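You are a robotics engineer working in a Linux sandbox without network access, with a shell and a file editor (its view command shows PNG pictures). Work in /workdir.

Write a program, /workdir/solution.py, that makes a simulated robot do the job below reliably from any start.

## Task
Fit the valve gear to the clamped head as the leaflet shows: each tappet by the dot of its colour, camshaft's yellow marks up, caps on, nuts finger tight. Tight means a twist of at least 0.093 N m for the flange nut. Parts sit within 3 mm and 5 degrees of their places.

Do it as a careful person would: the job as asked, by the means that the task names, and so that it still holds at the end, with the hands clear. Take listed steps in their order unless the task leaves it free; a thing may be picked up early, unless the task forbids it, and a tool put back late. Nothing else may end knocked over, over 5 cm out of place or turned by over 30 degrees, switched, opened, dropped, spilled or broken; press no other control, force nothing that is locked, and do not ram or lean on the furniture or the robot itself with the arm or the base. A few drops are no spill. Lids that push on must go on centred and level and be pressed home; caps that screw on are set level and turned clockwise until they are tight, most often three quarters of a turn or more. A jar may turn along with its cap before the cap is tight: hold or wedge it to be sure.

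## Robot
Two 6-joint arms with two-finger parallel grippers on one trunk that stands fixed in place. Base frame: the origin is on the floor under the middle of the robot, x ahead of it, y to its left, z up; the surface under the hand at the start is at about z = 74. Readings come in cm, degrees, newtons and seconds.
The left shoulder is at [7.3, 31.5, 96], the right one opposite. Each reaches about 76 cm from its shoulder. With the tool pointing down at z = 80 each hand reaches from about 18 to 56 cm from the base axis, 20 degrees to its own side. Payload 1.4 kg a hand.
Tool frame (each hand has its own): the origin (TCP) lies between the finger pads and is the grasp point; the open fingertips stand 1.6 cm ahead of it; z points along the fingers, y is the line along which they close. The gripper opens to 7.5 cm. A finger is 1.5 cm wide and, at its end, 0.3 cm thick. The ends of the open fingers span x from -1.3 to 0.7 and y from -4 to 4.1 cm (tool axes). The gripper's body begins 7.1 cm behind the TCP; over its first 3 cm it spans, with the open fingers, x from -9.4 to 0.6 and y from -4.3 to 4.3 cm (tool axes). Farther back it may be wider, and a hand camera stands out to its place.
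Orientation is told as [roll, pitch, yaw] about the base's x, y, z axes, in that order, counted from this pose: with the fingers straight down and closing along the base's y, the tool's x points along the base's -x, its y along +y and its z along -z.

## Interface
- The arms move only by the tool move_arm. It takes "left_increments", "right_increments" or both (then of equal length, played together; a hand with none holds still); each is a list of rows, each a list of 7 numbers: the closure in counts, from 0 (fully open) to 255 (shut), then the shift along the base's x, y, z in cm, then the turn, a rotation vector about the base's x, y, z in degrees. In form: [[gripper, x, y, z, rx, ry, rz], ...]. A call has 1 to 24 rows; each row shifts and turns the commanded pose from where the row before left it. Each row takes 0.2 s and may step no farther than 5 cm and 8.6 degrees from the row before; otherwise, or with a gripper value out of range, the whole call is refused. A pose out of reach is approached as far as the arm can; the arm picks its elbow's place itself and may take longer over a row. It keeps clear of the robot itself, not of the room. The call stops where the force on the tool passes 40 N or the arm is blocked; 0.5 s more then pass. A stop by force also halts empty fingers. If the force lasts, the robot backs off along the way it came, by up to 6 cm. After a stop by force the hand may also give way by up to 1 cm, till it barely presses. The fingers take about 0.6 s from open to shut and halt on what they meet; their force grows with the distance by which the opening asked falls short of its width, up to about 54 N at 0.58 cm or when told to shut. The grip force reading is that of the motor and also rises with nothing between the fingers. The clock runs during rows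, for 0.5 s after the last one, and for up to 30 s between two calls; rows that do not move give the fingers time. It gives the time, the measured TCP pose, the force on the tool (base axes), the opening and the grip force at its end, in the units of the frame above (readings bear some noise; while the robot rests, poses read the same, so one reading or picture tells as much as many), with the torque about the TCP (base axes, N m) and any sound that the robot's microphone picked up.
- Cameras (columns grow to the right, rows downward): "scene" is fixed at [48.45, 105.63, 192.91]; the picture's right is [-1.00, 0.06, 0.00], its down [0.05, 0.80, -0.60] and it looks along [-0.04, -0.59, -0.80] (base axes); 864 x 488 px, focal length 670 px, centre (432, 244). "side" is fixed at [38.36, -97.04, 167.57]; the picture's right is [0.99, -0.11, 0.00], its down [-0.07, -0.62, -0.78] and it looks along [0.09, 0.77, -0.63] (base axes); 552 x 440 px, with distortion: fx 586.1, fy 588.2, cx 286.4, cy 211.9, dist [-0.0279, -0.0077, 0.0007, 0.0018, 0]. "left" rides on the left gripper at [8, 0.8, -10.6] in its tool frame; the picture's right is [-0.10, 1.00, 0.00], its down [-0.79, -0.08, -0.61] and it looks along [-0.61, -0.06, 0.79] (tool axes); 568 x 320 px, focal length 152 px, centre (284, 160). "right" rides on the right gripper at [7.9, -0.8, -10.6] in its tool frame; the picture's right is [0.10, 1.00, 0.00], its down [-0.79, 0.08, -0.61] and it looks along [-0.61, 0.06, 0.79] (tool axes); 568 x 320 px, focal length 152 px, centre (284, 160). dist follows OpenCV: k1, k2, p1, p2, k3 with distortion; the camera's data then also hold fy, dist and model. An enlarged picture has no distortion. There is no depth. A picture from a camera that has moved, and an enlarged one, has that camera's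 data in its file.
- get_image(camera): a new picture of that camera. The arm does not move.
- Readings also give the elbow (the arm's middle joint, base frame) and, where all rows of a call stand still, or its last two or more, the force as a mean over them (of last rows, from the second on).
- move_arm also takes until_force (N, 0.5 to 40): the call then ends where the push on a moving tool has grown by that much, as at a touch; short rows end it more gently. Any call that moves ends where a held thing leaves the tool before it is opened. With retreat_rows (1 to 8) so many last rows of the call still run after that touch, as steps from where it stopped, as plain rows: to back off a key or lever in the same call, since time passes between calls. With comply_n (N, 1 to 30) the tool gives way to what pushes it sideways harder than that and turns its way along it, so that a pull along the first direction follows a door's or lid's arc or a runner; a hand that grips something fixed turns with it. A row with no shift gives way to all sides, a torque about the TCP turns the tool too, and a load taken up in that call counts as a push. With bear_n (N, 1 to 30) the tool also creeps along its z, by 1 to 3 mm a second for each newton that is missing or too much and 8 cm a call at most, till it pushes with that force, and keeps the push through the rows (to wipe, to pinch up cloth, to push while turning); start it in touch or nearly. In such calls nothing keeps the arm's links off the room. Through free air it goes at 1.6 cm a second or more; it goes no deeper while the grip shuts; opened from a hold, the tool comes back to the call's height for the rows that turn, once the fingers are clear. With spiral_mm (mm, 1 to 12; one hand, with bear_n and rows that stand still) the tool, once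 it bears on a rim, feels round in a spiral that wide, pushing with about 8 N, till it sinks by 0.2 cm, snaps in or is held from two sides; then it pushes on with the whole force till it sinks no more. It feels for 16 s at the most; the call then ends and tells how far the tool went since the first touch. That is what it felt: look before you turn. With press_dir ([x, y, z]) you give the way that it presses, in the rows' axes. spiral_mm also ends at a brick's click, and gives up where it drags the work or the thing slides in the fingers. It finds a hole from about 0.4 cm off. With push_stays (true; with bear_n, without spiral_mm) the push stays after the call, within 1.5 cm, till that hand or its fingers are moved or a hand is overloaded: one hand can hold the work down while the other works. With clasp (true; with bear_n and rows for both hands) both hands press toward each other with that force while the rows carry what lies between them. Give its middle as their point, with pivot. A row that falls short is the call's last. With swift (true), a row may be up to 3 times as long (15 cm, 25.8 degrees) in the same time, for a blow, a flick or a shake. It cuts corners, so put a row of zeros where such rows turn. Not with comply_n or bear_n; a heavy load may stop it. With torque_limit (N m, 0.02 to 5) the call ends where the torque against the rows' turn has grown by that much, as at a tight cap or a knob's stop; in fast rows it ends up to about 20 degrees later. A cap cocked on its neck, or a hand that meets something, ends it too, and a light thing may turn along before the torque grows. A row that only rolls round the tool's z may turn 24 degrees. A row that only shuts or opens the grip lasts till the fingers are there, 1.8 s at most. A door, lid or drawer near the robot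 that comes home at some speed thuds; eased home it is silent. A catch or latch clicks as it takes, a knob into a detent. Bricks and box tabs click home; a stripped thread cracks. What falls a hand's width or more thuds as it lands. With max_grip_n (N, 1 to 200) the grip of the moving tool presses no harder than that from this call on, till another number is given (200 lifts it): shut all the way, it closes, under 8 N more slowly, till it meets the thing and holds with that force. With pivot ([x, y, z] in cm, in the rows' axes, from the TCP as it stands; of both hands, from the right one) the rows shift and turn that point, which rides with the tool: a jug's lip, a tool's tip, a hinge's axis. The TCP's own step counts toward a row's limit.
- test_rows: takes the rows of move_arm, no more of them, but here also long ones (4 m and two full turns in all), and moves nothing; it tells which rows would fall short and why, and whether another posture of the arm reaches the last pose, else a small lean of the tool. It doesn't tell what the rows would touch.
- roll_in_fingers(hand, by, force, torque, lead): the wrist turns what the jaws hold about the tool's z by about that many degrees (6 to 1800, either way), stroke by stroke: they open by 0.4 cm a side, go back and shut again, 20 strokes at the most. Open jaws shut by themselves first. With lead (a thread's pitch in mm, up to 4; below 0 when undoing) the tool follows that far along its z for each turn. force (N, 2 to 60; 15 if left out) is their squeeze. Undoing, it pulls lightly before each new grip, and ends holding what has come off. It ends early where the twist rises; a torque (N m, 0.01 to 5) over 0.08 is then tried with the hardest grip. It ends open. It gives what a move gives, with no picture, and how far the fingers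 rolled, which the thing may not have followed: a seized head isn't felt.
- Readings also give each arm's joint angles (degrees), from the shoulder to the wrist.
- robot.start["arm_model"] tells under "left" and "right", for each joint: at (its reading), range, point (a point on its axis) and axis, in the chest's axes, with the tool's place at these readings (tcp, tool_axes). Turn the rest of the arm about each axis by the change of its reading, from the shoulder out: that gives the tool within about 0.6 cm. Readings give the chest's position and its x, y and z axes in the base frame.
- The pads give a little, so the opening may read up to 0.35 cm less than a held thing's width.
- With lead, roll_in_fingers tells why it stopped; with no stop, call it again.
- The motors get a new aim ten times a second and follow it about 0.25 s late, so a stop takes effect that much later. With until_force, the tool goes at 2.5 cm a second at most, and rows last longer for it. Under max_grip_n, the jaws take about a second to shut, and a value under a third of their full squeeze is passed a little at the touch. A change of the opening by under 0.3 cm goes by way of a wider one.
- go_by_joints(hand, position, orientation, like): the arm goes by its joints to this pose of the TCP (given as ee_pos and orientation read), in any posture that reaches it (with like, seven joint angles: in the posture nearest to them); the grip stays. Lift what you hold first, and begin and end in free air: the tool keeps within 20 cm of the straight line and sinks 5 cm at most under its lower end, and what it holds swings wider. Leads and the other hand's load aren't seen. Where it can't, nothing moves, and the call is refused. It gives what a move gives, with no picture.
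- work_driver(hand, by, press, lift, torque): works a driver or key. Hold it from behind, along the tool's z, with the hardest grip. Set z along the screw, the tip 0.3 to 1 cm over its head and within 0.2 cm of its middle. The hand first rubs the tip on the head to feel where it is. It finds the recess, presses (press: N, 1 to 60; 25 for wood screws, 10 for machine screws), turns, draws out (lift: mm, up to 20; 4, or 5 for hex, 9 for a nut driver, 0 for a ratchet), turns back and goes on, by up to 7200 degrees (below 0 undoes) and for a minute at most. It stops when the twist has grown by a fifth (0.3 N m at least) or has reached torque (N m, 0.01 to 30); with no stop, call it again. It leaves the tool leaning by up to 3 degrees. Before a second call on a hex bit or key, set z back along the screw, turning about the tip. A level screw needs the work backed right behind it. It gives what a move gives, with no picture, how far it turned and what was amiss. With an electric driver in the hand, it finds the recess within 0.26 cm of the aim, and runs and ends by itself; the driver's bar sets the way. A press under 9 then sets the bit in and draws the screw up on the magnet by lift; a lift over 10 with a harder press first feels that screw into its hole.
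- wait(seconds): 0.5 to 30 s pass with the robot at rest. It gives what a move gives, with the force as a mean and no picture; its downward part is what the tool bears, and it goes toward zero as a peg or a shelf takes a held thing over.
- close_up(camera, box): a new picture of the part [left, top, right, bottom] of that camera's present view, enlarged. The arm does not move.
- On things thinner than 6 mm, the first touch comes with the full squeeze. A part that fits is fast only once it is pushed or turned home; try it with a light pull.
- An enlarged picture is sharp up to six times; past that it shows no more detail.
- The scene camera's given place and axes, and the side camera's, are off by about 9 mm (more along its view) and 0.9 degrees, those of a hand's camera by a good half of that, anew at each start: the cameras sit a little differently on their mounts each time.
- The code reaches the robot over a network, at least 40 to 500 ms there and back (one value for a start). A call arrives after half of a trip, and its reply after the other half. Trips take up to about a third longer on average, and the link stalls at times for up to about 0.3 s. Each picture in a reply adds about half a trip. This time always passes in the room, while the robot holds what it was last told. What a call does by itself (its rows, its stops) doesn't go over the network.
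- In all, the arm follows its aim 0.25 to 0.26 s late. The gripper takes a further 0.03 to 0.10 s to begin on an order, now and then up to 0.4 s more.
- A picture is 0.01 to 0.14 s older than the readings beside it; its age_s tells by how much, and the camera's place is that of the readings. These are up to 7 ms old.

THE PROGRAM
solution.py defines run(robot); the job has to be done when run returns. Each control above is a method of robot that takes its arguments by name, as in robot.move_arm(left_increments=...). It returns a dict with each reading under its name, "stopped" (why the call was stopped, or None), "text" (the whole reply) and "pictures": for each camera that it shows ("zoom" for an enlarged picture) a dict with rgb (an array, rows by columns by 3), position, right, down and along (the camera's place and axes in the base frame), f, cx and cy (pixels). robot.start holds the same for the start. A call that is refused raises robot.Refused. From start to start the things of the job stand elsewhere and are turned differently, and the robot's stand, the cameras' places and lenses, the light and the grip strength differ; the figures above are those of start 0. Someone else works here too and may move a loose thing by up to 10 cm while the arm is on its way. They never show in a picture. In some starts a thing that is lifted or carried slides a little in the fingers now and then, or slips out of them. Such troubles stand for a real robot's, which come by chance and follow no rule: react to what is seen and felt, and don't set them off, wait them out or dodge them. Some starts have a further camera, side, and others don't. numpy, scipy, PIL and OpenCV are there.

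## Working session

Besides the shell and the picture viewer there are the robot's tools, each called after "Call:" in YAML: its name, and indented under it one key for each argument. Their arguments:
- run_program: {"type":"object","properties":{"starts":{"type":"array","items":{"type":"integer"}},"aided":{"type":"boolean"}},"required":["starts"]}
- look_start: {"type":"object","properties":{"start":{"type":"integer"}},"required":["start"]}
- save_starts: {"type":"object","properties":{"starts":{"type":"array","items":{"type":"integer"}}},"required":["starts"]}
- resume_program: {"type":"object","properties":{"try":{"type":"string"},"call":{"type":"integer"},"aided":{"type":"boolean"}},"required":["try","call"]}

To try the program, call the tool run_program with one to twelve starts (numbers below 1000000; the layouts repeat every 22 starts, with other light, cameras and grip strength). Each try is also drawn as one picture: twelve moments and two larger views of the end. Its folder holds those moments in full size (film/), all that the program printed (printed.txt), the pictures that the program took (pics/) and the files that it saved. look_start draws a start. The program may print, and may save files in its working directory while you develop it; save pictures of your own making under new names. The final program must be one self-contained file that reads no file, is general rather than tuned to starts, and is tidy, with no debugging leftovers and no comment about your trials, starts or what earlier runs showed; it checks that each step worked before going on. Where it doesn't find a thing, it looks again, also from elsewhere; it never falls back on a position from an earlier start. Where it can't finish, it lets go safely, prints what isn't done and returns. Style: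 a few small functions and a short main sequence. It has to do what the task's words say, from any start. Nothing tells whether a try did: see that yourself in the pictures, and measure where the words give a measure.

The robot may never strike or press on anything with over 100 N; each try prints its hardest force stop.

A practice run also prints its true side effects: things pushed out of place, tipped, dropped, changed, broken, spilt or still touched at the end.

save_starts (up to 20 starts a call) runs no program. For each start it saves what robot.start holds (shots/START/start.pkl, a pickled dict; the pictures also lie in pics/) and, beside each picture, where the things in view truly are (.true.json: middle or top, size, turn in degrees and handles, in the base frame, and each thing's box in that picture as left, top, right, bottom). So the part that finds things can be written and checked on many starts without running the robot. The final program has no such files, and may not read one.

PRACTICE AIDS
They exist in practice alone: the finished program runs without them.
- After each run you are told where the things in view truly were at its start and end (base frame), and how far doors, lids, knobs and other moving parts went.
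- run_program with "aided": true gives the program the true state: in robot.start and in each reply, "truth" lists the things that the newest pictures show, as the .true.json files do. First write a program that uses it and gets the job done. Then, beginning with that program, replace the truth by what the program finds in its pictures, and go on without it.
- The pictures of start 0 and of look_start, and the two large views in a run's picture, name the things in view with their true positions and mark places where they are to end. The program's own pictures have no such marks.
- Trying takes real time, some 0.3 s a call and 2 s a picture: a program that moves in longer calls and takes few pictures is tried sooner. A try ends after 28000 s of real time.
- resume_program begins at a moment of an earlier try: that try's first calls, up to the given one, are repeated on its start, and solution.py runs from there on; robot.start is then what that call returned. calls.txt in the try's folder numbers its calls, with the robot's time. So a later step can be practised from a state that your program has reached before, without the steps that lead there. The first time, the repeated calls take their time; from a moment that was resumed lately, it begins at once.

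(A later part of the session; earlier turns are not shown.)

```bash
cd /workdir; cat src/d_arm.py src/f_plan.py
```

```text
# ---------------------------------------------------------------- an arm with its hand and camera

FULL_OPENING = 7.5
BITE = np.array([-0.1, 0, 1.0])
ERROR_SLACK = np.array([[3, 3, 1, 1, 1, 1], [1, 1, 1, 4, 3, 3], [0.02, 0.02, 0.02, 0.06, 0.12, 0.02],
                        [0.1, 0.1, 0.1, 0.3, 0.3, 0.3]])  # of stand, joint zeros, sag per cm of lever, and hand
FRICTION_LAG = np.array([0.15, 0.28, 0.15, 0.17, 0.2, 0.2])
SIGHT_SLACK = np.array([0.06, 0.06, 0.06, 0.15, 0.15, 0.15])


class Mishap(Exception):
    """A step that didn't work."""


def close_up(robot, camera, lens, points, widest=1.0):
    """An enlarged picture round these points. The lens is a whole view of that camera, put in its present place."""
    pixels = np.clip(lens.project(points), 0, lens.size)
    size = lens.size * np.clip((np.ptp(pixels, axis=0) / lens.size).max(), 1 / 6, widest)
    corner = np.clip((pixels.min(0) + pixels.max(0) - size) / 2, 0, lens.size - size)
    return View(robot.close_up(camera=camera, box=[*corner.tolist(), *(corner + size).tolist()])["pictures"]["zoom"])


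def paced(corners, pace):
    """Joint angles, one a row, that lead through these at up to pace cm a row, more slowly near both ends."""
    fine = np.vstack([*np.linspace(corners[:-1], corners[1:], 8, endpoint=False, axis=1), corners[-1]])
    tools = links(fine)[-1]
    shifts, turns = gap(tools[:-1], tools[1:])
    from_end = np.minimum(shifts.cumsum(), shifts.sum() - shifts.cumsum())
    clock = np.r_[0, np.maximum(shifts / np.minimum(pace, 1 + 0.5 * from_end), turns / 7).cumsum()]
    ticks = np.linspace(0, clock[-1], int(clock[-1]) + 3)
    return np.stack([np.interp(ticks, clock, joint) for joint in fine.T], 1)


class Arm:
    """Moves one hand in the world frame. Each look at the deck teaches it how its readings differ from the truth.

    held is the frame of its part in the tool frame, and width how wide that is between the fingers. Another arm that
    holds the same part belongs to its team and moves along.
    """

    def __init__(self, robot, side):
        self.robot, self.side, self.stand = robot, side, pose(SHOULDERS[side])
        self.part, self.held, self.width, self.team, self.parked = None, None, 0.0, [self], False
        self.errors, self.trim, self.sights = np.zeros((4, 6)), np.zeros(6), []
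        self.note(robot.start)
        self.closure, self.load, self.aim, self.lead = 0, 0.0, self.joints, np.zeros(6)
        self.lens = View(robot.start["pictures"][side])
        self.mount = self.told_mount = inv(pose(SHOULDERS[side]) @ links(self.joints)[-1]) @ self.lens.frame

    def note(self, reply):
        rotation = Rotation.from_euler("xyz", reply[self.side + "_orientation"], degrees=True).as_matrix()
        self.joints = joints_for(pose(np.array(reply[self.side + "_ee_pos"]) - SHOULDERS[self.side], rotation) @ DOWN)
        self.opening, self.force = reply[self.side + "_opening"], np.array(reply[self.side + "_force"])
        self.stopped = reply.get("stopped")

    # ---- where the tool truly is

    def modelled(self, joints, errors):
        stand, zeros, sag, hand = errors.reshape(4, 6)
        return self.stand @ frame_of(stand) @ links(joints + zeros + sag * torques(joints, HAND_MIDDLE, Z))[-1] @ frame_of(hand)

    def tools_at(self, joints):
        """The tool's true frames at these readings: the model, trimmed near the place of the latest look."""
        latest = self.sights[-1][0] if self.sights else self.joints
        nearness = np.exp(-(((joints - latest) / (15, 20, 30, 40, 40, 120)) ** 2).sum(-1, keepdims=True))
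        return self.modelled(joints, self.errors) @ frame_of(nearness * self.trim)

    def joints_at(self, tools):
        """The readings at which the tool truly has these frames."""
        to_shoulder = inv(self.stand @ frame_of(self.errors[0]))
        joints = ideal = joints_for(to_shoulder @ tools)
        for _ in range(2):
            joints = joints + ideal - joints_for(to_shoulder @ self.tools_at(joints))
        return joints

    @property
    def tool(self):
        return self.tools_at(self.joints)

    def learn(self, view):
        """Fits the model anew to all views that the deck has placed."""
        self.sights.append((self.joints, view.frame))
        joints, cameras = map(np.array, zip(*self.sights))
        from_seen = self.mount @ inv(cameras)

        def misses(errors):
            off = step_of(from_seen @ self.modelled(joints, errors)) / SIGHT_SLACK
            return np.r_[off.ravel(), errors / ERROR_SLACK.ravel()]

        self.errors = least_squares(misses, self.errors.ravel(), x_scale=ERROR_SLACK.ravel(), max_nfev=3).x.reshape(4, 6)
        self.trim = step_of(inv(self.modelled(self.joints, self.errors)) @ view.frame @ inv(self.mount))

    # ---- looking

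    def aim_lens(self):
        self.lens.frame = self.tool @ self.mount
        self.lens.screens = [(hand_shape(round(arm.opening, 1)), arm.tool) for arm in self.team]

    def look(self, points, screens=(), widest=1.0):
        """A close-up of these points."""
        self.aim_lens()
        view = close_up(self.robot, self.side, self.lens, points, widest)
        self.joints = joints_for(pose(-SHOULDERS[self.side]) @ view.frame @ inv(self.told_mount))
        self.aim_lens()
        view.frame, view.screens = self.lens.frame, self.lens.screens + list(screens)
        return view

    def sight_deck(self, screens=(), doubt=0.4):
        """Corrects the model by a look at the deck. Returns that view, or None if too little of the deck shows."""
        self.aim_lens()
        self.lens.screens += screens
        marks = np.vstack([DOTS, BOLT_HOLES])
        marks = marks[self.lens.shows(marks + 0.15 * Z) & (angle_between(self.lens.eye - marks, Z) < 68)]
        if len(marks) < 5:
            return None
        nearest = marks[np.argsort(norm(marks - self.tool[:3, 3], axis=1))[:20 if doubt > 1 else 12]]
        view = self.look(np.vstack([nearest + (1 + doubt) * way for way in (X, -X, Y, -Y)]), screens, 0.7)
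        if not place_view(view, doubt):
            return None
        self.learn(view)
        return view

    def find_fingers(self):
        """Corrects the camera's mount by the fingers' outlines. Tells how well they matched."""
        sights = []
        for opening in (FULL_OPENING, 4.6, 2.2):
            self.set_opening(opening)
            view = self.look(carry(self.tool, block((-1, 1), (-5.6, 5.6), (-1, 2.5))))
            view.frame, view.screens = self.mount, []
            sights.append((view, finger_outline(self.opening)))
        steps = combinations(*[spread(1.35, 0.15)] * 3, [0], [0], [0])
        tool, match = fit_shape(sights, np.eye(4), [0.7] * 3 + [0.3] * 3, steps=steps, cell=0.15)
        self.mount = inv(tool) @ self.mount
        return match

    # ---- moving

    def play(self, aims, **how):
        """Sends the team's motors through these joint angles, by arm and row. Tells whether they ran to the end."""
        tools = links(np.concatenate([[[arm.aim] for arm in self.team], aims], 1))[-1]
        steps = np.concatenate([np.diff(tools[..., :3, 3], axis=1), turn_of(tools[:, 1:] @ inv(tools[:, :-1]))], -1)
        pieces = int((norm(steps.reshape(-1, 2, 3), axis=-1) / (4.8, 8.3)).max()) + 1
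        steps = steps.repeat(pieces, 1) / pieces
        for first in range(0, steps.shape[1], 24):
            reply = self.robot.move_arm(**how, **{arm.side + "_increments": [[arm.closure, *step] for step in own.tolist()]
                                                  for arm, own in zip(self.team, steps[:, first:first + 24])})
            for arm, own in zip(self.team, aims):
                arm.note(reply)
                arm.aim = arm.joints + arm.bend(arm.joints, -arm.force) if reply["stopped"] or "bear_n" in how else own[-1]
            if reply["stopped"]:
                return False
        return True

    @staticmethod
    def bend(joints, force):
        """How far the aim must lie beyond the joints for the hand to push with this force."""
        return torques(joints, BITE, force) / STIFFNESS

    def aims_along(self, path, push):
        """The aims that take the joints along the path against their friction, with the load and this push."""
        leads = [self.lead]
        for step in np.diff(path, axis=0):
            leads.append(np.clip(leads[-1] + 3 * step, -FRICTION_LAG, FRICTION_LAG))
        self.lead, aims = leads[-1], path + leads + self.bend(path, self.load * Z + push)
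        return aims + np.maximum(1 - np.arange(len(aims)) / min(len(aims) - 1, 4), 0)[:, None] * (self.aim - aims[0])

    def follow(self, route, pace, push=None, rest=2):
        """Goes through a list of joint readings and rests for so many rows. Tells whether it got there.

        A move in touch with something has a push, if only a zero one. After a free one, what it missed is learnt.
        """
        paths = [paced(np.vstack([self.joints, unstretched(np.array(route))]), pace)]
        for mate in self.team[1:]:
            path = mate.joints_at(self.tools_at(paths[0]) @ self.held @ inv(mate.held))
            paths.append(path + np.linspace(mate.joints - path[0], 0, len(path)))
        aims = np.array([arm.aims_along(path, 0 * Z if push is None else push) for arm, path in zip(self.team, paths)])
        done = self.play(np.pad(aims[:, 1:], ((0, 0), (0, rest), (0, 0)), "edge"))
        if done and push is None:
            for arm, path in zip(self.team, paths):
                arm.aim = arm.aim + 0.7 * (arm.joints - path[-1])
        return done

    def move(self, *tools, pace=1.0, **how):
        return self.follow(self.joints_at(np.array(tools)), pace, **how)

    def glide(self, tool, within, lift=raised):
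        """Comes down to the frame in shrinking steps, each of which takes out what the last one missed."""
        up = (lift(tool, 1) - tool)[:3, 3]
        for attempt in range(4):
            if attempt:
                self.move(lift(tool, 0.5))
            for _ in range(7):
                height = (self.tool - tool)[:3, 3] @ up
                wanted = max(0.55 * height - 0.12, 0)
                if height < 0.08:
                    break
                if not self.move(lift(tool, wanted)) or (self.tool - tool)[:3, 3] @ up > wanted + 0.9:
                    raise Mishap(self.stopped or "something was in the hand's way")
            if norm(np.cross((self.tool - tool)[:3, 3], up)) < within * (1 + attempt / 3) and height > -0.12:
                break

    def feel_round(self):
        """Bears down lightly and feels round in a spiral till what the hand holds sinks in."""
        self.play([[self.aim] * 4], bear_n=5, spiral_mm=5, press_dir=[0, 0, -1])

    def set_opening(self, opening):
        for arm in self.team:
            arm.closure = int(round(255 * np.clip(1 - opening / FULL_OPENING, 0, 1)))
        return self.play([[arm.aim] for arm in self.team])


# ---------------------------------------------------------------- room for the hand

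ROOM_ENOUGH, BARRED = 2.5, 1000
LAST_RESORT = 0.3  # how much room a hold may lack where there is no other
WRIST_MOTOR = combinations((-10, -7.5, -5), spread(4, 2), WRIST + np.array([-4, 4]))
ARCHES = [np.zeros(6)] + [size * np.array([0, -1, elbow, wrist, 0, 0])
                          for size in (8, 16, 28) for elbow, wrist in ((0, 0), (0.9, 0.1), (0.4, 0.6))]


@lru_cache
def hand_points(opening):
    """Points spread over the fingers, the palm, the wrist and the camera, in the tool frame."""
    points = [combinations(np.linspace(-9.6, 0.8, 6), np.linspace(-4.7, 4.7, 5), (-5.9, -10)),
              carry(pose((8, 0, -10.6), turn(-38 * Y)), combinations((-1.5, -0.5, 0.5), spread(2.6, 1.3), (0, -1.5, -3))),
              combinations((2.5, 5), (-1, 1), [-12]),
              lathed((4.5, -14), (4.5, -19), (4.5, -24), centre=(-CRANK, 0), sides=8)]
    for z in np.r_[TIP:-2.2:-0.45, -2.4:-4.7:-0.275]:
        back, thickness = (np.interp(-z, -FINGER_PROFILE[:, 0], FINGER_PROFILE[:, i]) for i in (1, 2))
        ys = opening / 2 + np.linspace(0, thickness, int(thickness / 0.65) + 2)
        rim = np.vstack([block([back], ys, [z]), block(np.linspace(back, FINGER_FRONT, 4)[1:], ys[[0, -1]], [z])])
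        points += [rim, rim * (1, -1, 1)]
    return np.vstack(points)


def with_wrist(tools, joints, points):
    """These points of the tool frames in the world, and those of the motor that stands out from the wrist."""
    frames = links(joints)
    return np.concatenate([carry(tools, points), carry(tools @ inv(frames[-1]) @ frames[3], WRIST_MOTOR)], -2)


def room_around(points, obstacles):
    """How far each set of points is from the nearest obstacle. Nothing is reached from below."""
    flat = points.reshape(-1, 3)
    room = np.minimum(4 * flat[:, 2], ROOM_ENOUGH)
    for shape, frame in obstacles:
        boxes = [carry(frame, corners) for corners, _ in shape.pieces]
        about = np.flatnonzero(within_reach_of(np.vstack(boxes), flat))
        for corners, (_, planes) in zip(boxes, shape.pieces):
            near, planes = about[within_reach_of(corners, flat[about])], planes @ inv(frame)
            planes = planes[planes[:, 2] > -0.1]
            beside = np.maximum(corners.min(0) - flat[near], flat[near] - corners.max(0))[:, :2].max(1)
            room[near] = np.minimum(room[near], np.maximum((flat[near] @ planes[:, :3].T + planes[:, 3]).max(1), beside))
    return room.reshape(points.shape[:-1]).min(-1)


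def within_reach_of(corners, points):
    low, high = corners.min(0) - ROOM_ENOUGH, corners.max(0) + ROOM_ENOUGH
    x, y, z = points.T
    return (x > low[0]) & (x < high[0]) & (y > low[1]) & (y < high[1]) & (z < high[2])


def joint_margin(joints):
    return np.minimum(joints - JOINT_RANGE[0], JOINT_RANGE[1] - joints).min(-1)


def hidden(eyes, points, obstacles):
    """Which points the head or the robot's trunk hides from these eyes."""
    return np.any([shape.hides(frame, eyes, points, 0) for shape, frame in obstacles if shape in (HEAD, TRUNK)], axis=0)


def strain(arm, tools, opening, rise, obstacles, watched, lift=raised):
    """How awkward each tool frame is for the arm to come down to from rise above it; BARRED or more where it can't.

    It counts against a frame if the watched point is hidden from the hand's camera.
    """
    flat = tools.reshape(-1, 4, 4)
    costs, lean = np.full(len(flat), np.inf), angle_between(flat[:, :3, 2], -Z)
    near = np.flatnonzero((lean < 75) & (joint_margin(joints_for(inv(arm.stand @ frame_of(arm.errors[0])) @ flat)) > -10))
    for some in np.array_split(near, len(near) // 200 + 1) if len(near) else ():
        way = np.stack([flat[some], lift(flat[some], rise / 2), lift(flat[some], rise)])
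        joints = arm.joints_at(way)
        margin, checked = joint_margin(joints).min(0), 1 if lift is raised else 3
        room = room_around(with_wrist(way[:checked], joints[:checked], hand_points(opening)), obstacles).min(0)
        eyes = (flat[some] @ arm.mount)[:, :3, 3]
        blind = hidden(eyes, np.broadcast_to(watched, tools.shape[:-2] + (3,)).reshape(-1, 3)[some], obstacles)
        cost = np.exp(-margin / 12) * 1.5 + 0.25 / np.maximum(room, 0.1) + (lean[some] / 45) ** 2 + (lean[some] / 50) ** 6 + 3 * blind
        lack = np.maximum(0.1 - room, 0) + np.maximum(-margin, 0) / 10
        costs[some] = np.where(lack > LAST_RESORT, BARRED * (1 + lack), cost + 12 * (lack > 0) + 30 * lack)
    return costs.reshape(tools.shape[:-2])


def vantages(arm, target, swing, height):
    """Tool frames, the most upright first, from which the hand's camera sees the target in front of the fingers."""
    x, y, _ = target - arm.stand[:3, 3]
    tools = turned((np.degrees(np.arctan2(y, x)) + swing) * Z) @ holds_at(0, (5, 10, 0, 15, 20, 25, 30, -10, 35, 40, -20))
    tools[:, :3, 3] = 0
    eyes, rays = (tools @ arm.mount)[:, :3, 3], tools[:, :3, :3] @ unit(Z - 0.25 * X)
    tools[:, :3, 3] = target - eyes - rays * (target[2] - height - eyes[:, 2:]) / rays[:, 2:]
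    return tools[joint_margin(arm.joints_at(tools)) > 4]


def level_route(arm, goal):
    """Joint readings that lead straight up, level across and straight down to the goal."""
    start, top = arm.tool, max(arm.tool[2, 3], goal[2, 3])
    corners = np.array([start, raised(start, top - start[2, 3]), raised(goal, top - goal[2, 3]), goal])
    legs = [a @ frame_of(np.linspace(0, step_of(inv(a) @ b), 7)[1:]) for a, b in zip(corners, corners[1:])]
    return arm.joints_at(np.vstack(legs))


def route_to(arm, goal, points, obstacles):
    """Joint readings that lead up, across and down to the goal and keep these points of the tool clear. Or None."""
    ends = np.array([arm.tool, goal])
    end_rooms = room_around(with_wrist(ends, arm.joints_at(ends), points), obstacles)

    def clear(joints, wanted):
        """Whether the way through these readings has the wanted room. Near its ends it needs less."""
        if joint_margin(joints[1:]).min() < min(joint_margin(joints[0]), 0) - 2:
            return False
        tools = arm.tools_at(joints)
        away = norm(tools[:, None, :3, 3] - ends[:, :3, 3], axis=-1)
        need = (end_rooms - 0.4 * np.abs(end_rooms) - 0.02 + 0.12 * np.maximum(away - 8, 0)).min(1)
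        return (room_around(with_wrist(tools, joints, points), obstacles) > np.minimum(need, wanted)).all()

    def legs_from(tool, wanted):
        inward = unit((arm.stand[:3, 3] - tool[:3, 3]) * (1, 1, 0))
        yield arm.joints_at(tool[None])
        for height in (3, 6, 10, 16):
            rises = np.linspace(0, height, height // 2 + 2)[:, None]
            for back, nod in ((0, 0), (0, 2), (0.4, 0), (0.4, 2), (1, 0), (-0.5, 1)):
                nods = turn(nod * np.maximum(rises - 2, 0) * np.cross(Z, inward))
                leg = arm.joints_at(pose(tool[:3, 3] + rises * (Z + back * inward), nods @ tool[:3, :3]))
                if clear(leg, wanted):
                    yield leg
                    break

    for wanted in (ROOM_ENOUGH - 0.3, 1.0):
        ways = product(legs_from(ends[0], wanted), legs_from(goal, wanted), ARCHES)
        for up, down, arch in sorted(ways, key=lambda way: len(way[0]) + len(way[1]) + norm(way[2]) / 3):
            shares = np.linspace(0, 1, 4 * int((np.abs(up[-1] - down[-1]) + 2 * np.abs(arch)).max() / 8 + 1) + 1)[:, None]
            across = up[-1] + shares * (down[-1] - up[-1]) + np.sin(np.pi * shares) * arch
            if clear(across[::4], wanted) and clear(across, wanted):
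                return np.vstack([up[1:], across[4::4], down[-2::-1] if len(down) > 1 else down[:0]])
    return None
```

```bash
cd /workdir; cat src/e_find.py
```

```text
# ---------------------------------------------------------------- kinds of parts

PLAY = 1.4  # how much wider than a part the fingers open to come round it


def pinches(tilts, aside, depth):
    """Tool frames, tilted about the way the fingers close, whose x is aside at the origin and whose tips go past it by depth."""
    return turned(-np.outer(tilts, Y)) @ DOWN @ pose(np.outer(depth - TIP, Z) - np.outer(aside, X))


def holds_at(low, tilts=np.arange(-20, 51, 5.0)):
    """Tool frames that bite on the z axis with the fingertips at the height low."""
    frames = pinches(tilts, BITE[0], TIP - BITE[2])
    return raised(frames, low - carry(frames, FINGERTIP)[..., 2].min(1))


def yaws(angles):
    return turned(np.outer(angles, Z))


def shaft_holds(rolls, tilts):
    """Holds across the camshaft's middle journal, from either end, with the fingers midway between the lobes."""
    holds = pose(np.outer(0.04 * (tilts - 25), X)) @ holds_at(-0.65, tilts)
    return np.vstack([turned(roll * Y) @ turned(end * Z) @ holds for roll in rolls for end in (-90, 90)])


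def lobe_holds(ys):
    """Holds across the lobes at these places, leaning along their noses, which point away from the robot and down."""
    return np.vstack([pose(y * Y, turn(-lean * Y) @ turn(end * Z)) @ holds_at(-0.8, np.arange(0, 41, 5.0))
                      for y in ys for lean in (25, 30, 35) for end in (-90, 90)])


def stood(frames, shape):
    """These frames shifted so that the shape rests on the bench with its middle over the origin."""
    points = carry(frames, shape.points)
    return pose(-points.min(-2) - np.ptp(points, axis=-2) / 2 * (1, 1, 0)) @ frames


class Kind:
    """What the job needs to know about one kind of part.

    It looks the same after each of its turns. It can be fitted in its firm holds; the others only serve to bring it
    to a better place. mouth is its height over its seat where it begins to go in, let_go where it may be let go,
    and ease how far the fingers open then. Its lies are the ways it can rest: upright, a quarter turn about y away
    from that, and a further quarter turn away.
    """

    def __init__(self, name, count, shape, width, height, period, firm, mouth, let_go, ease=0.7, falls=(), others=(), weight=0.0):
        self.name, self.count, self.shape, self.weight, self.height = name, count, shape, weight, height
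        self.width, self.span, self.ease = width, width + PLAY, ease
        self.period, self.turns = period, yaws(np.arange(0, 360, period))
        self.holds, self.firm = np.vstack([*firm, *others]), sum(map(len, firm))
        self.mouth, self.let_go = mouth, let_go
        self.lies = np.array([np.eye(4)] + [stood(turned(fall), shape) for fall in falls])

    def stance(self, frame):
        """The number of the lie that is nearest to this frame, and the level frame from which the part lies so."""
        stances = frame @ self.turns[:, None] @ inv(self.lies)
        way, lie = np.unravel_index(stances[..., 2, 2].argmax(), stances.shape[:2])
        return lie, levelled(stances[way, lie])

    def ways(self, lie):
        """The turns after which a part with this lie still has it."""
        return self.turns[(self.lies[lie] @ self.turns @ inv(self.lies[lie]))[:, 2, 2] > 0.999]

    def nearest(self, frame, other):
        """Of the frames in which the part looks as in this one, the nearest to the other."""
        return frame @ self.turns[gap(frame @ self.turns, other)[1].argmin()]

    def settled(self, frame):
        """The frame in which a small part comes to rest that is let go at this one, in touch with the ground."""
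        lie, stance = self.stance(frame)
        return raised(stance, carry(frame, self.shape.points)[:, 2].min() - stance[2, 3]) @ self.lies[lie]


TAPPET_HOLDS = [holds_at(1.4), pose(-0.3 * X) @ holds_at(1.4, np.arange(30, 46, 5.0))]
BLACK, SILVER = (Kind(colour + " tappet", 4, TAPPET, 3.1, 2.6, 10, TAPPET_HOLDS, mouth=1.7, let_go=0.6, falls=(90 * Y, 180 * Y))
                 for colour in ("black", "silver"))
CAPS = Kind("cap", 3, CAP, 1.8, 2.0, 180, [pose(x * X) @ holds_at(0.8) for x in spread(2.6, 1.3)], mouth=2.95, let_go=1.4,
            falls=(90 * Y, 180 * Y, 90 * X))
NUTS = Kind("nut", 6, NUT, 1.3, 1.34, 60, [holds_at(0.55)], mouth=0.95, let_go=0, ease=PLAY, falls=(98 * Y, 180 * Y))
SHAFT = Kind("camshaft", 1, CAMSHAFT, 2.4, 1.19, 360, [shaft_holds([0], np.arange(10, 31, 5))], mouth=2.4, let_go=0.8, ease=0.4,
             others=[shaft_holds(range(15, 360, 15), np.array([15, 25]))], weight=12.8)
KINDS = (BLACK, SILVER, SHAFT, CAPS, NUTS)
LOBE_WIDTH, LOBE_HOLDS = 3.25, (lobe_holds([11.9]), lobe_holds([-6.7, -16]))  # the left hand's and the right hand's


# ---------------------------------------------------------------- finding things

GOOD_MATCH, FAVOUR = 0.45, 1.15  # the least share of edges borne out, and the weight of the likelier lie
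TAPPET_ENDS = [(0 * Z, -Z, True), (2.6 * Z, Z, False)]  # a spot, the way it faces, and whether it is yellow
MARKS = [(mark.mean(0), Z, True) for mark in YELLOW_MARKS]


def find_head(views):
    """The head's place in the base frame, by the two green strips on its deck, or None."""
    xs, ys = np.arange(20, 80, 0.5), np.arange(-60, 60, 0.5)
    across, along = np.meshgrid(spread(4, 0.5), spread(21, 0.5), indexing="ij")
    strips = ((np.abs(across) < 0.9) & (np.abs(along) > 1.2) & (np.abs(along) < 18)).astype(np.float32)
    found = []
    for view in views:
        green = (greenness(view.plan(xs, ys, BENCH_IN_BASE + DECK)) > 0.18).astype(np.float32)
        at, score = peak(cv2.filter2D(green, -1, (strips - strips.mean()) / strips.sum()))
        if score > 0.15:
            found.append((xs[0] + 0.5 * at[0] - DOTS[0, 0], ys[0] + 0.5 * at[1], BENCH_IN_BASE))
    return np.median(found, axis=0) if found else None


def find_leaflet(views):
    """The frame of the leaflet, which stands behind the head."""
    guess = pose(18 * X)
    steps = combinations(spread(10, 1), spread(16, 1), [0], [0], [0], spread(24, 3))
    sights = [(view, LEAFLET) for view in views]
    frame = guess @ frame_of(search_shape(sights, guess, steps, 1.0, guess))
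    return fit_shape(sights, frame, [2, 2, 0, 0, 0, 4], cell=1.0)[0]


def dot_shades(view):
    """How bright each dot is against the green strip beside it; not a number where the view doesn't show both."""
    beside = DOTS + np.outer(np.tile((1.3, -1.3), 4), Y)
    dots, strips = view.colours(view.project(np.array([DOTS, beside])))
    return np.where(view.shows(DOTS + 0.15 * Z) & (greenness(strips) > 0.15), dots[:, 1] / strips[:, 1], np.nan)


def outline(view, things, swell=0.0):
    """Which pixels show any of these shapes with their frames, grown by swell."""
    mask = np.zeros(view.rgb.shape[:2], np.uint8)
    for shape, frame in things:
        for corners, _ in shape.pieces:
            corners = carry(frame, corners)
            hull = cv2.convexHull(np.clip(view.project(corners), -9999, 9999).astype(np.int32))
            cv2.fillConvexPoly(mask, hull, 1)
            cv2.polylines(mask, [hull], True, 1, int(min(2 * swell / view.pixel_at(corners), 60)) + 1)
    return mask > 0


def brass_agrees(view, shape, frame, spots):
    """For each of the shape's spots that faces the view, whether it is as yellow or as plain as it should be."""
    points, facings, yellow = map(np.array, zip(*spots))
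    points, facings = carry(frame, points + 0.1 * facings), facings @ frame[:3, :3].T
    shown = view.shows(points) & ~shape.hides(frame, view.eye, points, 0) & (angle_between(view.eye - points, facings) < 65)
    brass = cv2.dilate(view.bench_and_brass[1].astype(np.uint8), np.ones((5, 5)))
    return ((view.colours(view.project(points)[None], brass)[0] > 0) == yellow)[shown]


def tappet_kind(view, frame):
    """A tappet's top may glare and its side mirrors the bench, so its darkest and brightest spots are taken together."""
    bench, brass = view.bench_and_brass
    own = view.rgb[outline(view, [(TAPPET, frame)]) & ~outline(view, view.screens, 0.2) & ~brass, 1]
    if not len(own):
        return SILVER
    shade = np.sqrt(np.percentile(own, (10, 90)).prod()) / np.median(view.rgb[bench, 1])
    return BLACK if shade < 0.58 else SILVER


def fit_loose(view, kind, guess, reach, swivel):
    """Fits a small part that rests within reach of the guess. Returns the weight of the evidence, its frame and its match."""
    swivel *= len(kind.ways(kind.stance(guess)[0])) < 12
    cell, pivot = max(reach / 7, 0.12), pose(carry(guess, kind.height / 2 * Z))
    steps = combinations(*[spread(reach, cell)] * 2, [0], [0], [0], spread(swivel, 6))
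    frame, match = fit_shape([(view, kind.shape)], guess, [0.5, 0.5, 0.1, 0, 0, swivel / 3], pivot, steps, cell)
    evidence = max(match - 0.3, 0) * edges_seen(view, kind.shape, frame)[2].sum()
    if kind.shape is TAPPET and not brass_agrees(view, TAPPET, frame, TAPPET_ENDS).all():
        evidence /= 2
    return evidence, frame, match


def fit_lies(view, kind, pixel, ground=0.0):
    """Fits of a small part whose middle shows at about this pixel, for every way that it can rest."""
    for lie, lying in enumerate(kind.lies):
        place = np.r_[view.at_height(pixel, ground + carry(lying, 0.6 * kind.height * Z)[2])[:2], ground]
        for yaw, roll in product(range(0, 360 // len(kind.ways(lie)), 45), (0, 30)[:1 + (kind is NUTS)]):
            yield fit_loose(view, kind, pose(place, turn(yaw * Z)) @ lying @ turned(roll * Z), 0.5 * kind.height, 24)


def blobs_in(view):
    """Small things on the bench that aren't among the view's screens: the kinds each may be, its pixel, and all such pixels."""
    (bench, brass), covered = view.bench_and_brass, outline(view, view.screens, 0.3)
    for kinds, blobs, largest in (([NUTS], brass, 2.3), ([SILVER, CAPS], ~bench, 7)):
        blobs = cv2.morphologyEx((blobs & ~covered).astype(np.uint8), cv2.MORPH_OPEN, np.ones((3, 3)))
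        _, _, boxes, middles = cv2.connectedComponentsWithStats(blobs)
        for area, middle, place in zip(boxes[1:, 4], middles[1:], view.at_height(middles[1:], 1.0)):
            clear = angle_between(view.eye - place, Z) < 62 and (np.abs(place[:2]) < (34, 66)).all()
            if clear and 0.3 < area * (view.pixel_at(place) / kinds[0].height) ** 2 < largest:
                yield kinds, middle, blobs


def identify(view, kinds, pixel, blobs):
    """The kind and frame of the part that shows as the blob at this pixel, or None."""
    fits = [(evidence * (1 if kind.stance(frame)[0] else FAVOUR), kind, frame) for kind in kinds
            for evidence, frame, match in fit_lies(view, kind, pixel) if match > GOOD_MATCH]
    if not fits:
        return None
    _, kind, frame = max(fits, key=lambda fit: fit[0])
    points = carry(frame, kind.shape.points)
    inside, near, around = (outline(view, [(kind.shape, frame)], swell) for swell in (0, 0.25, 0.8))
    around &= ~near & ~outline(view, view.screens, 0.3)
    in_sight = view.holds(view.project(points), 0).mean() > 0.9 and view.shows(points).mean() > 0.5
    if in_sight and blobs[inside].mean() > 0.25 and view.bench_and_brass[0][around].sum() > 0.7 * around.sum():
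        return tappet_kind(view, frame) if kind is SILVER else kind, kind.settled(frame)
    return None


def spot_parts(look, area, known):
    """The kinds and frames of the small parts in this area that aren't known yet. look(points, screens) takes a picture."""
    wide = look(area, known)
    for kinds, pixel, _ in blobs_in(wide):
        place = wide.at_height(pixel, 1.0)
        if wide.shows(place[None])[0]:
            close = look(place + block((-4, 4), (-4, 4), [0]), wide.screens)
            blobs = [blob for blob in blobs_in(close) if blob[0] == kinds and norm(close.at_height(blob[1], 1.0) - place) < 1.5]
            found = identify(close, *blobs[0]) if blobs else None
            if found:
                wide.screens.append((found[0].shape, found[1]))
                yield found


def row_of_lobes(view, axes):
    """Of these frames, shifted along their y, the one at which the picture is dark like the row of lobes."""
    ys = spread(32, 0.25)
    lobes = (np.abs(spread(17.5, 0.25)[:, None] - BORES).min(1) < 0.65).astype(np.float32)
    shades = np.where(outline(view, view.screens), np.log(120), view.shades[0][..., 0])
    rows = sum(view.colours(view.project(carry(axes, block([x], ys, [0.5]))), shades) for x in (-0.5, 0.5))
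    scores = cv2.filter2D(rows, -1, (lobes.mean() - lobes)[None]) * (np.abs(ys) < 15)
    best, along = np.unravel_index(scores.argmax(), scores.shape)
    return axes[best] @ pose(ys[along] * Y)


def find_camshaft(view, place):
    """The camshaft's frame, near this frame on the bench or in a cradle there, or None."""
    steps = combinations(spread(0.9, 0.3), spread(0.9, 0.3), [0], [0], [0], spread(2, 1))
    cradles = [cradle for cradle in pose([REST_MIDDLE + ON_REST * Z, BEARING * Z]) if norm((cradle - place)[:2, 3]) < 8]
    on_bench = place @ frame_of(combinations(spread(10, 0.5), [0], [2], [0], [0], spread(30, 1.5)))
    for axis in (*cradles, row_of_lobes(view, on_bench)):
        if view.shows(carry(axis, block([0], (-22, -20, 20, 22), [1]))).all():
            fits = [fit_shape([(view, CAMSHAFT)], axis @ turned(end * Z) @ turned(roll * Y), [1, 1, 0.3, 1, 15, 2], axis, steps, 0.3)
                    for end in (0, 180) for roll in range(0, 360, 45)]
            scores = [match + (np.where(brass_agrees(view, CAMSHAFT, frame, MARKS), 0.04, -0.1).sum() if match > 0.55 else 0) for frame, match in fits]
            if max(scores) > 0.72:
                return fits[np.argmax(scores)][0]
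    return None
```

```bash
cd /workdir; grep -v "^ *$" runs/042_start33/log.txt | head -150 | cut -c1-230; ls runs/042_start33/keep | head -30
```

```text
52 70s set up [ 47.77 -21.25  74.  ] [ 12.26   0.9    0.    -0.    -0.   -11.39] ['s', 'b', 'b', 's', 's', 'b', 'b', 's']
92 138s survey cam(-17.0,0.0) nut(-6.7,-24.5) nut(2.5,-25.6) nut(-19.2,-34.0) nut(-0.6,-29.4) nut(-10.4,-36.4) nut(-16.0,-42.6) bla(-14.5,34.5) sil(-5.1,35.6) bla(-12.0,28.6) sil(-22.9,23.7) bla(3.7,35.8) sil(9.9,27.1) cap(18.3,-3
92 138s SEAT cap at x = 0, y = 0
92 138s  PICK right cap lie 0 [ 18.32 -31.49   0.03   0.     0.    77.58] loose lean 42 [-23.  81.  28.  43.  34. -76.]
96 173s   measure True [ 0.3  -0.48  0.26  0.    0.   -0.06] 0.67 lie 0 rival 0.68
96 173s   picked RAISED [3.19]
96 173s ## cap at x = 0, y = 0: it stood differently from how it had seemed
97 177s  PICK right cap lie 0 [ 18.86 -31.3    0.29   0.     0.    77.52] loose lean 43 [-23.  81.  29.  41.  34. -76.]
100 200s   measure True [-0.06  0.08 -0.    0.    0.    0.01] 0.67 lie 0 rival 0.67
102 204s   measure True [ 0.02 -0.07  0.    0.    0.   -0.03] 0.63 lie 0 rival 0.00
117 226s   glide  15 [0.06 0.01 0.18]
119 230s   picked  [1.73]
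119 230s  PUT [-4.6  6.   8.1  0.   0.  90. ]
137 263s   glide  15 [0.23 0.02 0.27]
139 267s   let go at [-4.09  6.2   8.66 -0.75 -1.4  90.35] 1.72 [-0.36, 0.31, -0.06]
142 272s   put 
142 272s  PICK right cap lie 0 [-4.    6.32  8.1   0.    0.   90.  ] firm lean 10 [ 22.  34.  91.  50.  10. -68.]
146 275s   measure True [ -0.32  -2.2    0.91 -90.     0.08  -0.08] 0.53 lie 3 rival 0.69
146 275s   picked RAISED [3.22]
146 275s ## cap at x = 0, y = 0: it stood differently from how it had seemed
147 280s ## cap at x = 0, y = 0: no hand could reach one
166 304s   identify None None [ 17.81 -23.2    0.89  87.78 -23.38 -23.38] 0.62
268 515s   identify None None [-30.85 -45.     0.89  69.31  69.24  69.24] 0.54
272 525s survey cam(-17.0,0.0) nut(-6.7,-24.5) nut(2.5,-25.6) nut(-19.2,-34.0) nut(-0.6,-29.4) nut(-10.4,-36.4) nut(-16.0,-42.6) bla(-14.5,34.5) sil(-5.1,35.6) bla(-12.0,28.6) sil(-22.9,23.7) bla(3.7,35.8) sil(9.9,27.1) sil(-0.2,4
272 525s ## cap at x = 0, y = 0: none was found
290 542s   identify None None [ 18.84 -23.81   0.89  87.78 -23.35 -23.35] 0.58
316 593s   identify None None [-27.92 -41.2    0.92   2.49  97.98  -2.16] 0.33
394 754s   identify None None [-30.86 -44.61   0.9   69.3   69.26  69.26] 0.53
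398 764s survey cam(-17.0,0.0) nut(-6.7,-24.5) nut(2.5,-25.6) nut(-19.2,-34.0) nut(-0.6,-29.4) nut(-10.4,-36.4) nut(-16.0,-42.6) bla(-14.5,34.5) sil(-5.1,35.6) bla(-12.0,28.6) sil(-22.9,23.7) bla(3.7,35.8) sil(9.9,27.1) sil(-0.2,4
398 764s ## cap at x = 0, y = 0: none was found
416 781s   identify None None [ 18.42 -23.61   0.89  87.77 -23.41 -23.41] 0.57
442 832s   identify None None [-27.89 -41.42   0.92   3.18  97.96  -2.76] 0.32
443 832s   identify None None [-27.93 -53.89   0.92  28.53  94.47  19.58] 0.37
521 994s   identify None None [-30.82 -44.67   0.89  69.29  69.26  69.26] 0.56
525 1004s survey cam(-17.0,0.0) nut(-6.7,-24.5) nut(2.5,-25.6) nut(-19.2,-34.0) nut(-0.6,-29.4) nut(-10.4,-36.4) nut(-16.0,-42.6) bla(-14.5,34.5) sil(-5.1,35.6) bla(-12.0,28.6) sil(-22.9,23.7) bla(3.7,35.8) sil(9.9,27.1) sil(-0.2,
525 1004s ## cap at x = 0, y = 0: none was found
543 1021s   identify None None [ 17.85 -23.26   0.88  87.77 -23.41 -23.41] 0.61
572 1073s   identify None None [-27.96 -41.89   0.92  30.91  93.56  17.4 ] 0.25
649 1234s   identify None None [-30.85 -44.97   0.89  69.32  69.22  69.22] 0.52
653 1244s survey cam(-17.0,0.0) nut(-6.7,-24.5) nut(2.5,-25.6) nut(-19.2,-34.0) nut(-0.6,-29.4) nut(-10.4,-36.4) nut(-16.0,-42.6) bla(-14.5,34.5) sil(-5.1,35.6) bla(-12.0,28.6) sil(-22.9,23.7) bla(3.7,35.8) sil(9.9,27.1) sil(-0.2,
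653 1244s ## cap at x = 0, y = 0: none was found
671 1260s   identify None None [ 17.77 -23.23   0.88  87.76 -23.47 -23.47] 0.61
773 1470s   identify None None [-30.8  -45.1    0.9   69.31  69.24  69.24] 0.55
777 1481s survey cam(-17.0,0.0) nut(-6.7,-24.5) nut(2.5,-25.6) nut(-19.2,-34.0) nut(-0.6,-29.4) nut(-10.4,-36.4) nut(-16.0,-42.6) bla(-14.5,34.5) sil(-5.1,35.6) bla(-12.0,28.6) sil(-22.9,23.7) bla(3.7,35.8) sil(9.9,27.1) sil(-0.2,
777 1481s ## cap at x = 0, y = 0: none was found
795 1498s   identify None None [ 17.99 -23.3    0.89  87.79 -23.34 -23.34] 0.61
821 1548s   identify None None [-27.93 -41.9    0.93  28.68  94.41  19.44] 0.32
822 1548s   identify None None [-27.96 -53.36   0.91   2.88  97.97  -2.51] 0.38
901 1711s   identify None None [-30.82 -44.93   0.89  69.32  69.23  69.23] 0.55
905 1721s survey cam(-17.0,0.0) nut(-6.7,-24.5) nut(2.5,-25.6) nut(-19.2,-34.0) nut(-0.6,-29.4) nut(-10.4,-36.4) nut(-16.0,-42.6) bla(-14.5,34.5) sil(-5.1,35.6) bla(-12.0,28.6) sil(-22.9,23.7) bla(3.7,35.8) sil(9.9,27.1) sil(-0.2,
905 1721s ## cap at x = 0, y = 0: none was found
923 1738s   identify None None [ 18.02 -23.36   0.89  87.77 -23.41 -23.41] 0.59
1025 1948s   identify None None [-30.84 -45.13   0.9   69.31  69.24  69.24] 0.53
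1029 1958s survey cam(-17.0,0.0) nut(-6.7,-24.5) nut(2.5,-25.6) nut(-19.2,-34.0) nut(-0.6,-29.4) nut(-10.4,-36.4) nut(-16.0,-42.6) bla(-14.5,34.5) sil(-5.1,35.6) bla(-12.0,28.6) sil(-22.9,23.7) bla(3.7,35.8) sil(9.9,27.1) sil(-0.2
1029 1958s ## cap at x = 0, y = 0: none was found
1047 1975s   identify None None [ 18.25 -23.51   0.88  87.74 -23.55 -23.55] 0.60
1073 2026s   identify None None [-27.95 -41.94   0.92  28.51  94.47  19.6 ] 0.32
1151 2186s   identify None None [-30.85 -44.53   0.9   69.29  69.26  69.26] 0.54
1155 2196s survey cam(-17.0,0.0) nut(-6.7,-24.5) nut(2.5,-25.6) nut(-19.2,-34.0) nut(-0.6,-29.4) nut(-10.4,-36.4) nut(-16.0,-42.6) bla(-14.5,34.5) sil(-5.1,35.6) bla(-12.0,28.6) sil(-22.9,23.7) bla(3.7,35.8) sil(9.9,27.1) sil(-0.2
1155 2196s ## cap at x = 0, y = 0: none was found
1173 2213s   identify None None [ 17.53 -23.07   0.89  87.76 -23.5  -23.5 ] 0.62
1199 2264s   identify None None [-27.91 -41.77   0.92  27.97  94.67  20.09] 0.33
1277 2425s   identify None None [-30.85 -44.46   0.89  69.31  69.23  69.23] 0.54
1281 2435s survey cam(-17.0,0.0) nut(-6.7,-24.5) nut(2.5,-25.6) nut(-19.2,-34.0) nut(-0.6,-29.4) nut(-10.4,-36.4) nut(-16.0,-42.6) bla(-14.5,34.5) sil(-5.1,35.6) bla(-12.0,28.6) sil(-22.9,23.7) bla(3.7,35.8) sil(9.9,27.1) sil(-0.2
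1281 2435s ## cap at x = 0, y = 0: none was found
1299 2452s   identify None None [ 17.74 -23.25   0.88  87.72 -23.68 -23.68] 0.61
1328 2503s   identify None None [-27.91 -41.43   0.92   1.14  98.    -0.99] 0.38
1405 2664s   identify None None [-30.81 -44.61   0.89  69.31  69.25  69.25] 0.58
1409 2674s survey cam(-17.0,0.0) nut(-6.7,-24.5) nut(2.5,-25.6) nut(-19.2,-34.0) nut(-0.6,-29.4) nut(-10.4,-36.4) nut(-16.0,-42.6) bla(-14.5,34.5) sil(-5.1,35.6) bla(-12.0,28.6) sil(-22.9,23.7) bla(3.7,35.8) sil(9.9,27.1) sil(-0.2
1409 2674s ## cap at x = 0, y = 0: none was found
1427 2691s   identify None None [ 18.24 -23.49   0.89  87.78 -23.38 -23.38] 0.57
1529 2902s   identify None None [-30.83 -44.56   0.9   69.3   69.26  69.26] 0.52
1533 2912s survey cam(-17.0,0.0) nut(-6.7,-24.5) nut(2.5,-25.6) nut(-19.2,-34.0) nut(-0.6,-29.4) nut(-10.4,-36.4) nut(-16.0,-42.6) bla(-14.5,34.5) sil(-5.1,35.6) bla(-12.0,28.6) sil(-22.9,23.7) bla(3.7,35.8) sil(9.9,27.1) sil(-0.2
1533 2912s ## cap at x = 0, y = 0: none was found
1551 2929s   identify None None [ 17.92 -23.31   0.89  87.78 -23.37 -23.37] 0.57
1655 3140s   identify None None [-30.83 -45.02   0.9   69.31  69.23  69.23] 0.55
1659 3150s survey cam(-17.0,0.0) nut(-6.7,-24.5) nut(2.5,-25.6) nut(-19.2,-34.0) nut(-0.6,-29.4) nut(-10.4,-36.4) nut(-16.0,-42.6) bla(-14.5,34.5) sil(-5.1,35.6) bla(-12.0,28.6) sil(-22.9,23.7) bla(3.7,35.8) sil(9.9,27.1) sil(-0.2
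1659 3150s ## cap at x = 0, y = 0: none was found
1677 3166s   identify None None [ 17.43 -23.08   0.88  87.73 -23.61 -23.61] 0.60
1779 3377s   identify None None [-30.82 -44.87   0.9   69.31  69.24  69.24] 0.55
1783 3387s survey cam(-17.0,0.0) nut(-6.7,-24.5) nut(2.5,-25.6) nut(-19.2,-34.0) nut(-0.6,-29.4) nut(-10.4,-36.4) nut(-16.0,-42.6) bla(-14.5,34.5) sil(-5.1,35.6) bla(-12.0,28.6) sil(-22.9,23.7) bla(3.7,35.8) sil(9.9,27.1) sil(-0.2
1783 3387s ## cap at x = 0, y = 0: none was found
1801 3404s   identify None None [ 18.03 -23.41   0.89  87.74 -23.56 -23.56] 0.59
1830 3456s   identify None None [-27.92 -41.52   0.92   1.58  97.99  -1.37] 0.37
1911 3625s survey cam(-17.0,0.0) nut(-6.7,-24.5) nut(2.5,-25.6) nut(-19.2,-34.0) nut(-0.6,-29.4) nut(-10.4,-36.4) nut(-16.0,-42.6) bla(-14.5,34.5) sil(-5.1,35.6) bla(-12.0,28.6) sil(-22.9,23.7) bla(3.7,35.8) sil(9.9,27.1) sil(-0.2
1911 3625s ## cap at x = 0, y = 0: none was found
1929 3642s   identify None None [ 18.34 -23.54   0.89  87.77 -23.42 -23.42] 0.59
2035 3854s   identify None None [-30.84 -45.03   0.89  69.31  69.25  69.25] 0.54
2039 3864s survey cam(-17.0,0.0) nut(-6.7,-24.5) nut(2.5,-25.6) nut(-19.2,-34.0) nut(-0.6,-29.4) nut(-10.4,-36.4) nut(-16.0,-42.6) bla(-14.5,34.5) sil(-5.1,35.6) bla(-12.0,28.6) sil(-22.9,23.7) bla(3.7,35.8) sil(9.9,27.1) sil(-0.2
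2039 3864s ## cap at x = 0, y = 0: none was found
2057 3881s   identify None None [ 18.31 -23.52   0.89  87.78 -23.39 -23.39] 0.60
2159 4092s   identify None None [-30.85 -44.26   0.9   69.3   69.26  69.26] 0.52
2163 4102s survey cam(-17.0,0.0) nut(-6.7,-24.5) nut(2.5,-25.6) nut(-19.2,-34.0) nut(-0.6,-29.4) nut(-10.4,-36.4) nut(-16.0,-42.6) bla(-14.5,34.5) sil(-5.1,35.6) bla(-12.0,28.6) sil(-22.9,23.7) bla(3.7,35.8) sil(9.9,27.1) sil(-0.2
2163 4102s ## cap at x = 0, y = 0: none was found
2163 4102s FAILED cap at x = 0, y = 0 real 2666 cpu 279
2163 4102s ## False
2163 4102s end real 2666 cpu 279
0096_measure.jpg
0100_measure.jpg
0102_measure.jpg
0146_measure.jpg
0146_measure.pkl
0166_identify.jpg
0166_identify.pkl
0268_identify.jpg
0268_identify.pkl
0290_identify.jpg
0290_identify.pkl
0316_identify.jpg
0316_identify.pkl
0394_identify.jpg
0394_identify.pkl
0416_identify.jpg
0416_identify.pkl
0442_identify.jpg
0442_identify.pkl
0443_identify.jpg
0443_identify.pkl
0521_identify.jpg
0521_identify.pkl
0543_identify.jpg
0543_identify.pkl
0572_identify.jpg
0572_identify.pkl
0649_identify.jpg
0649_identify.pkl
0671_identify.jpg
```

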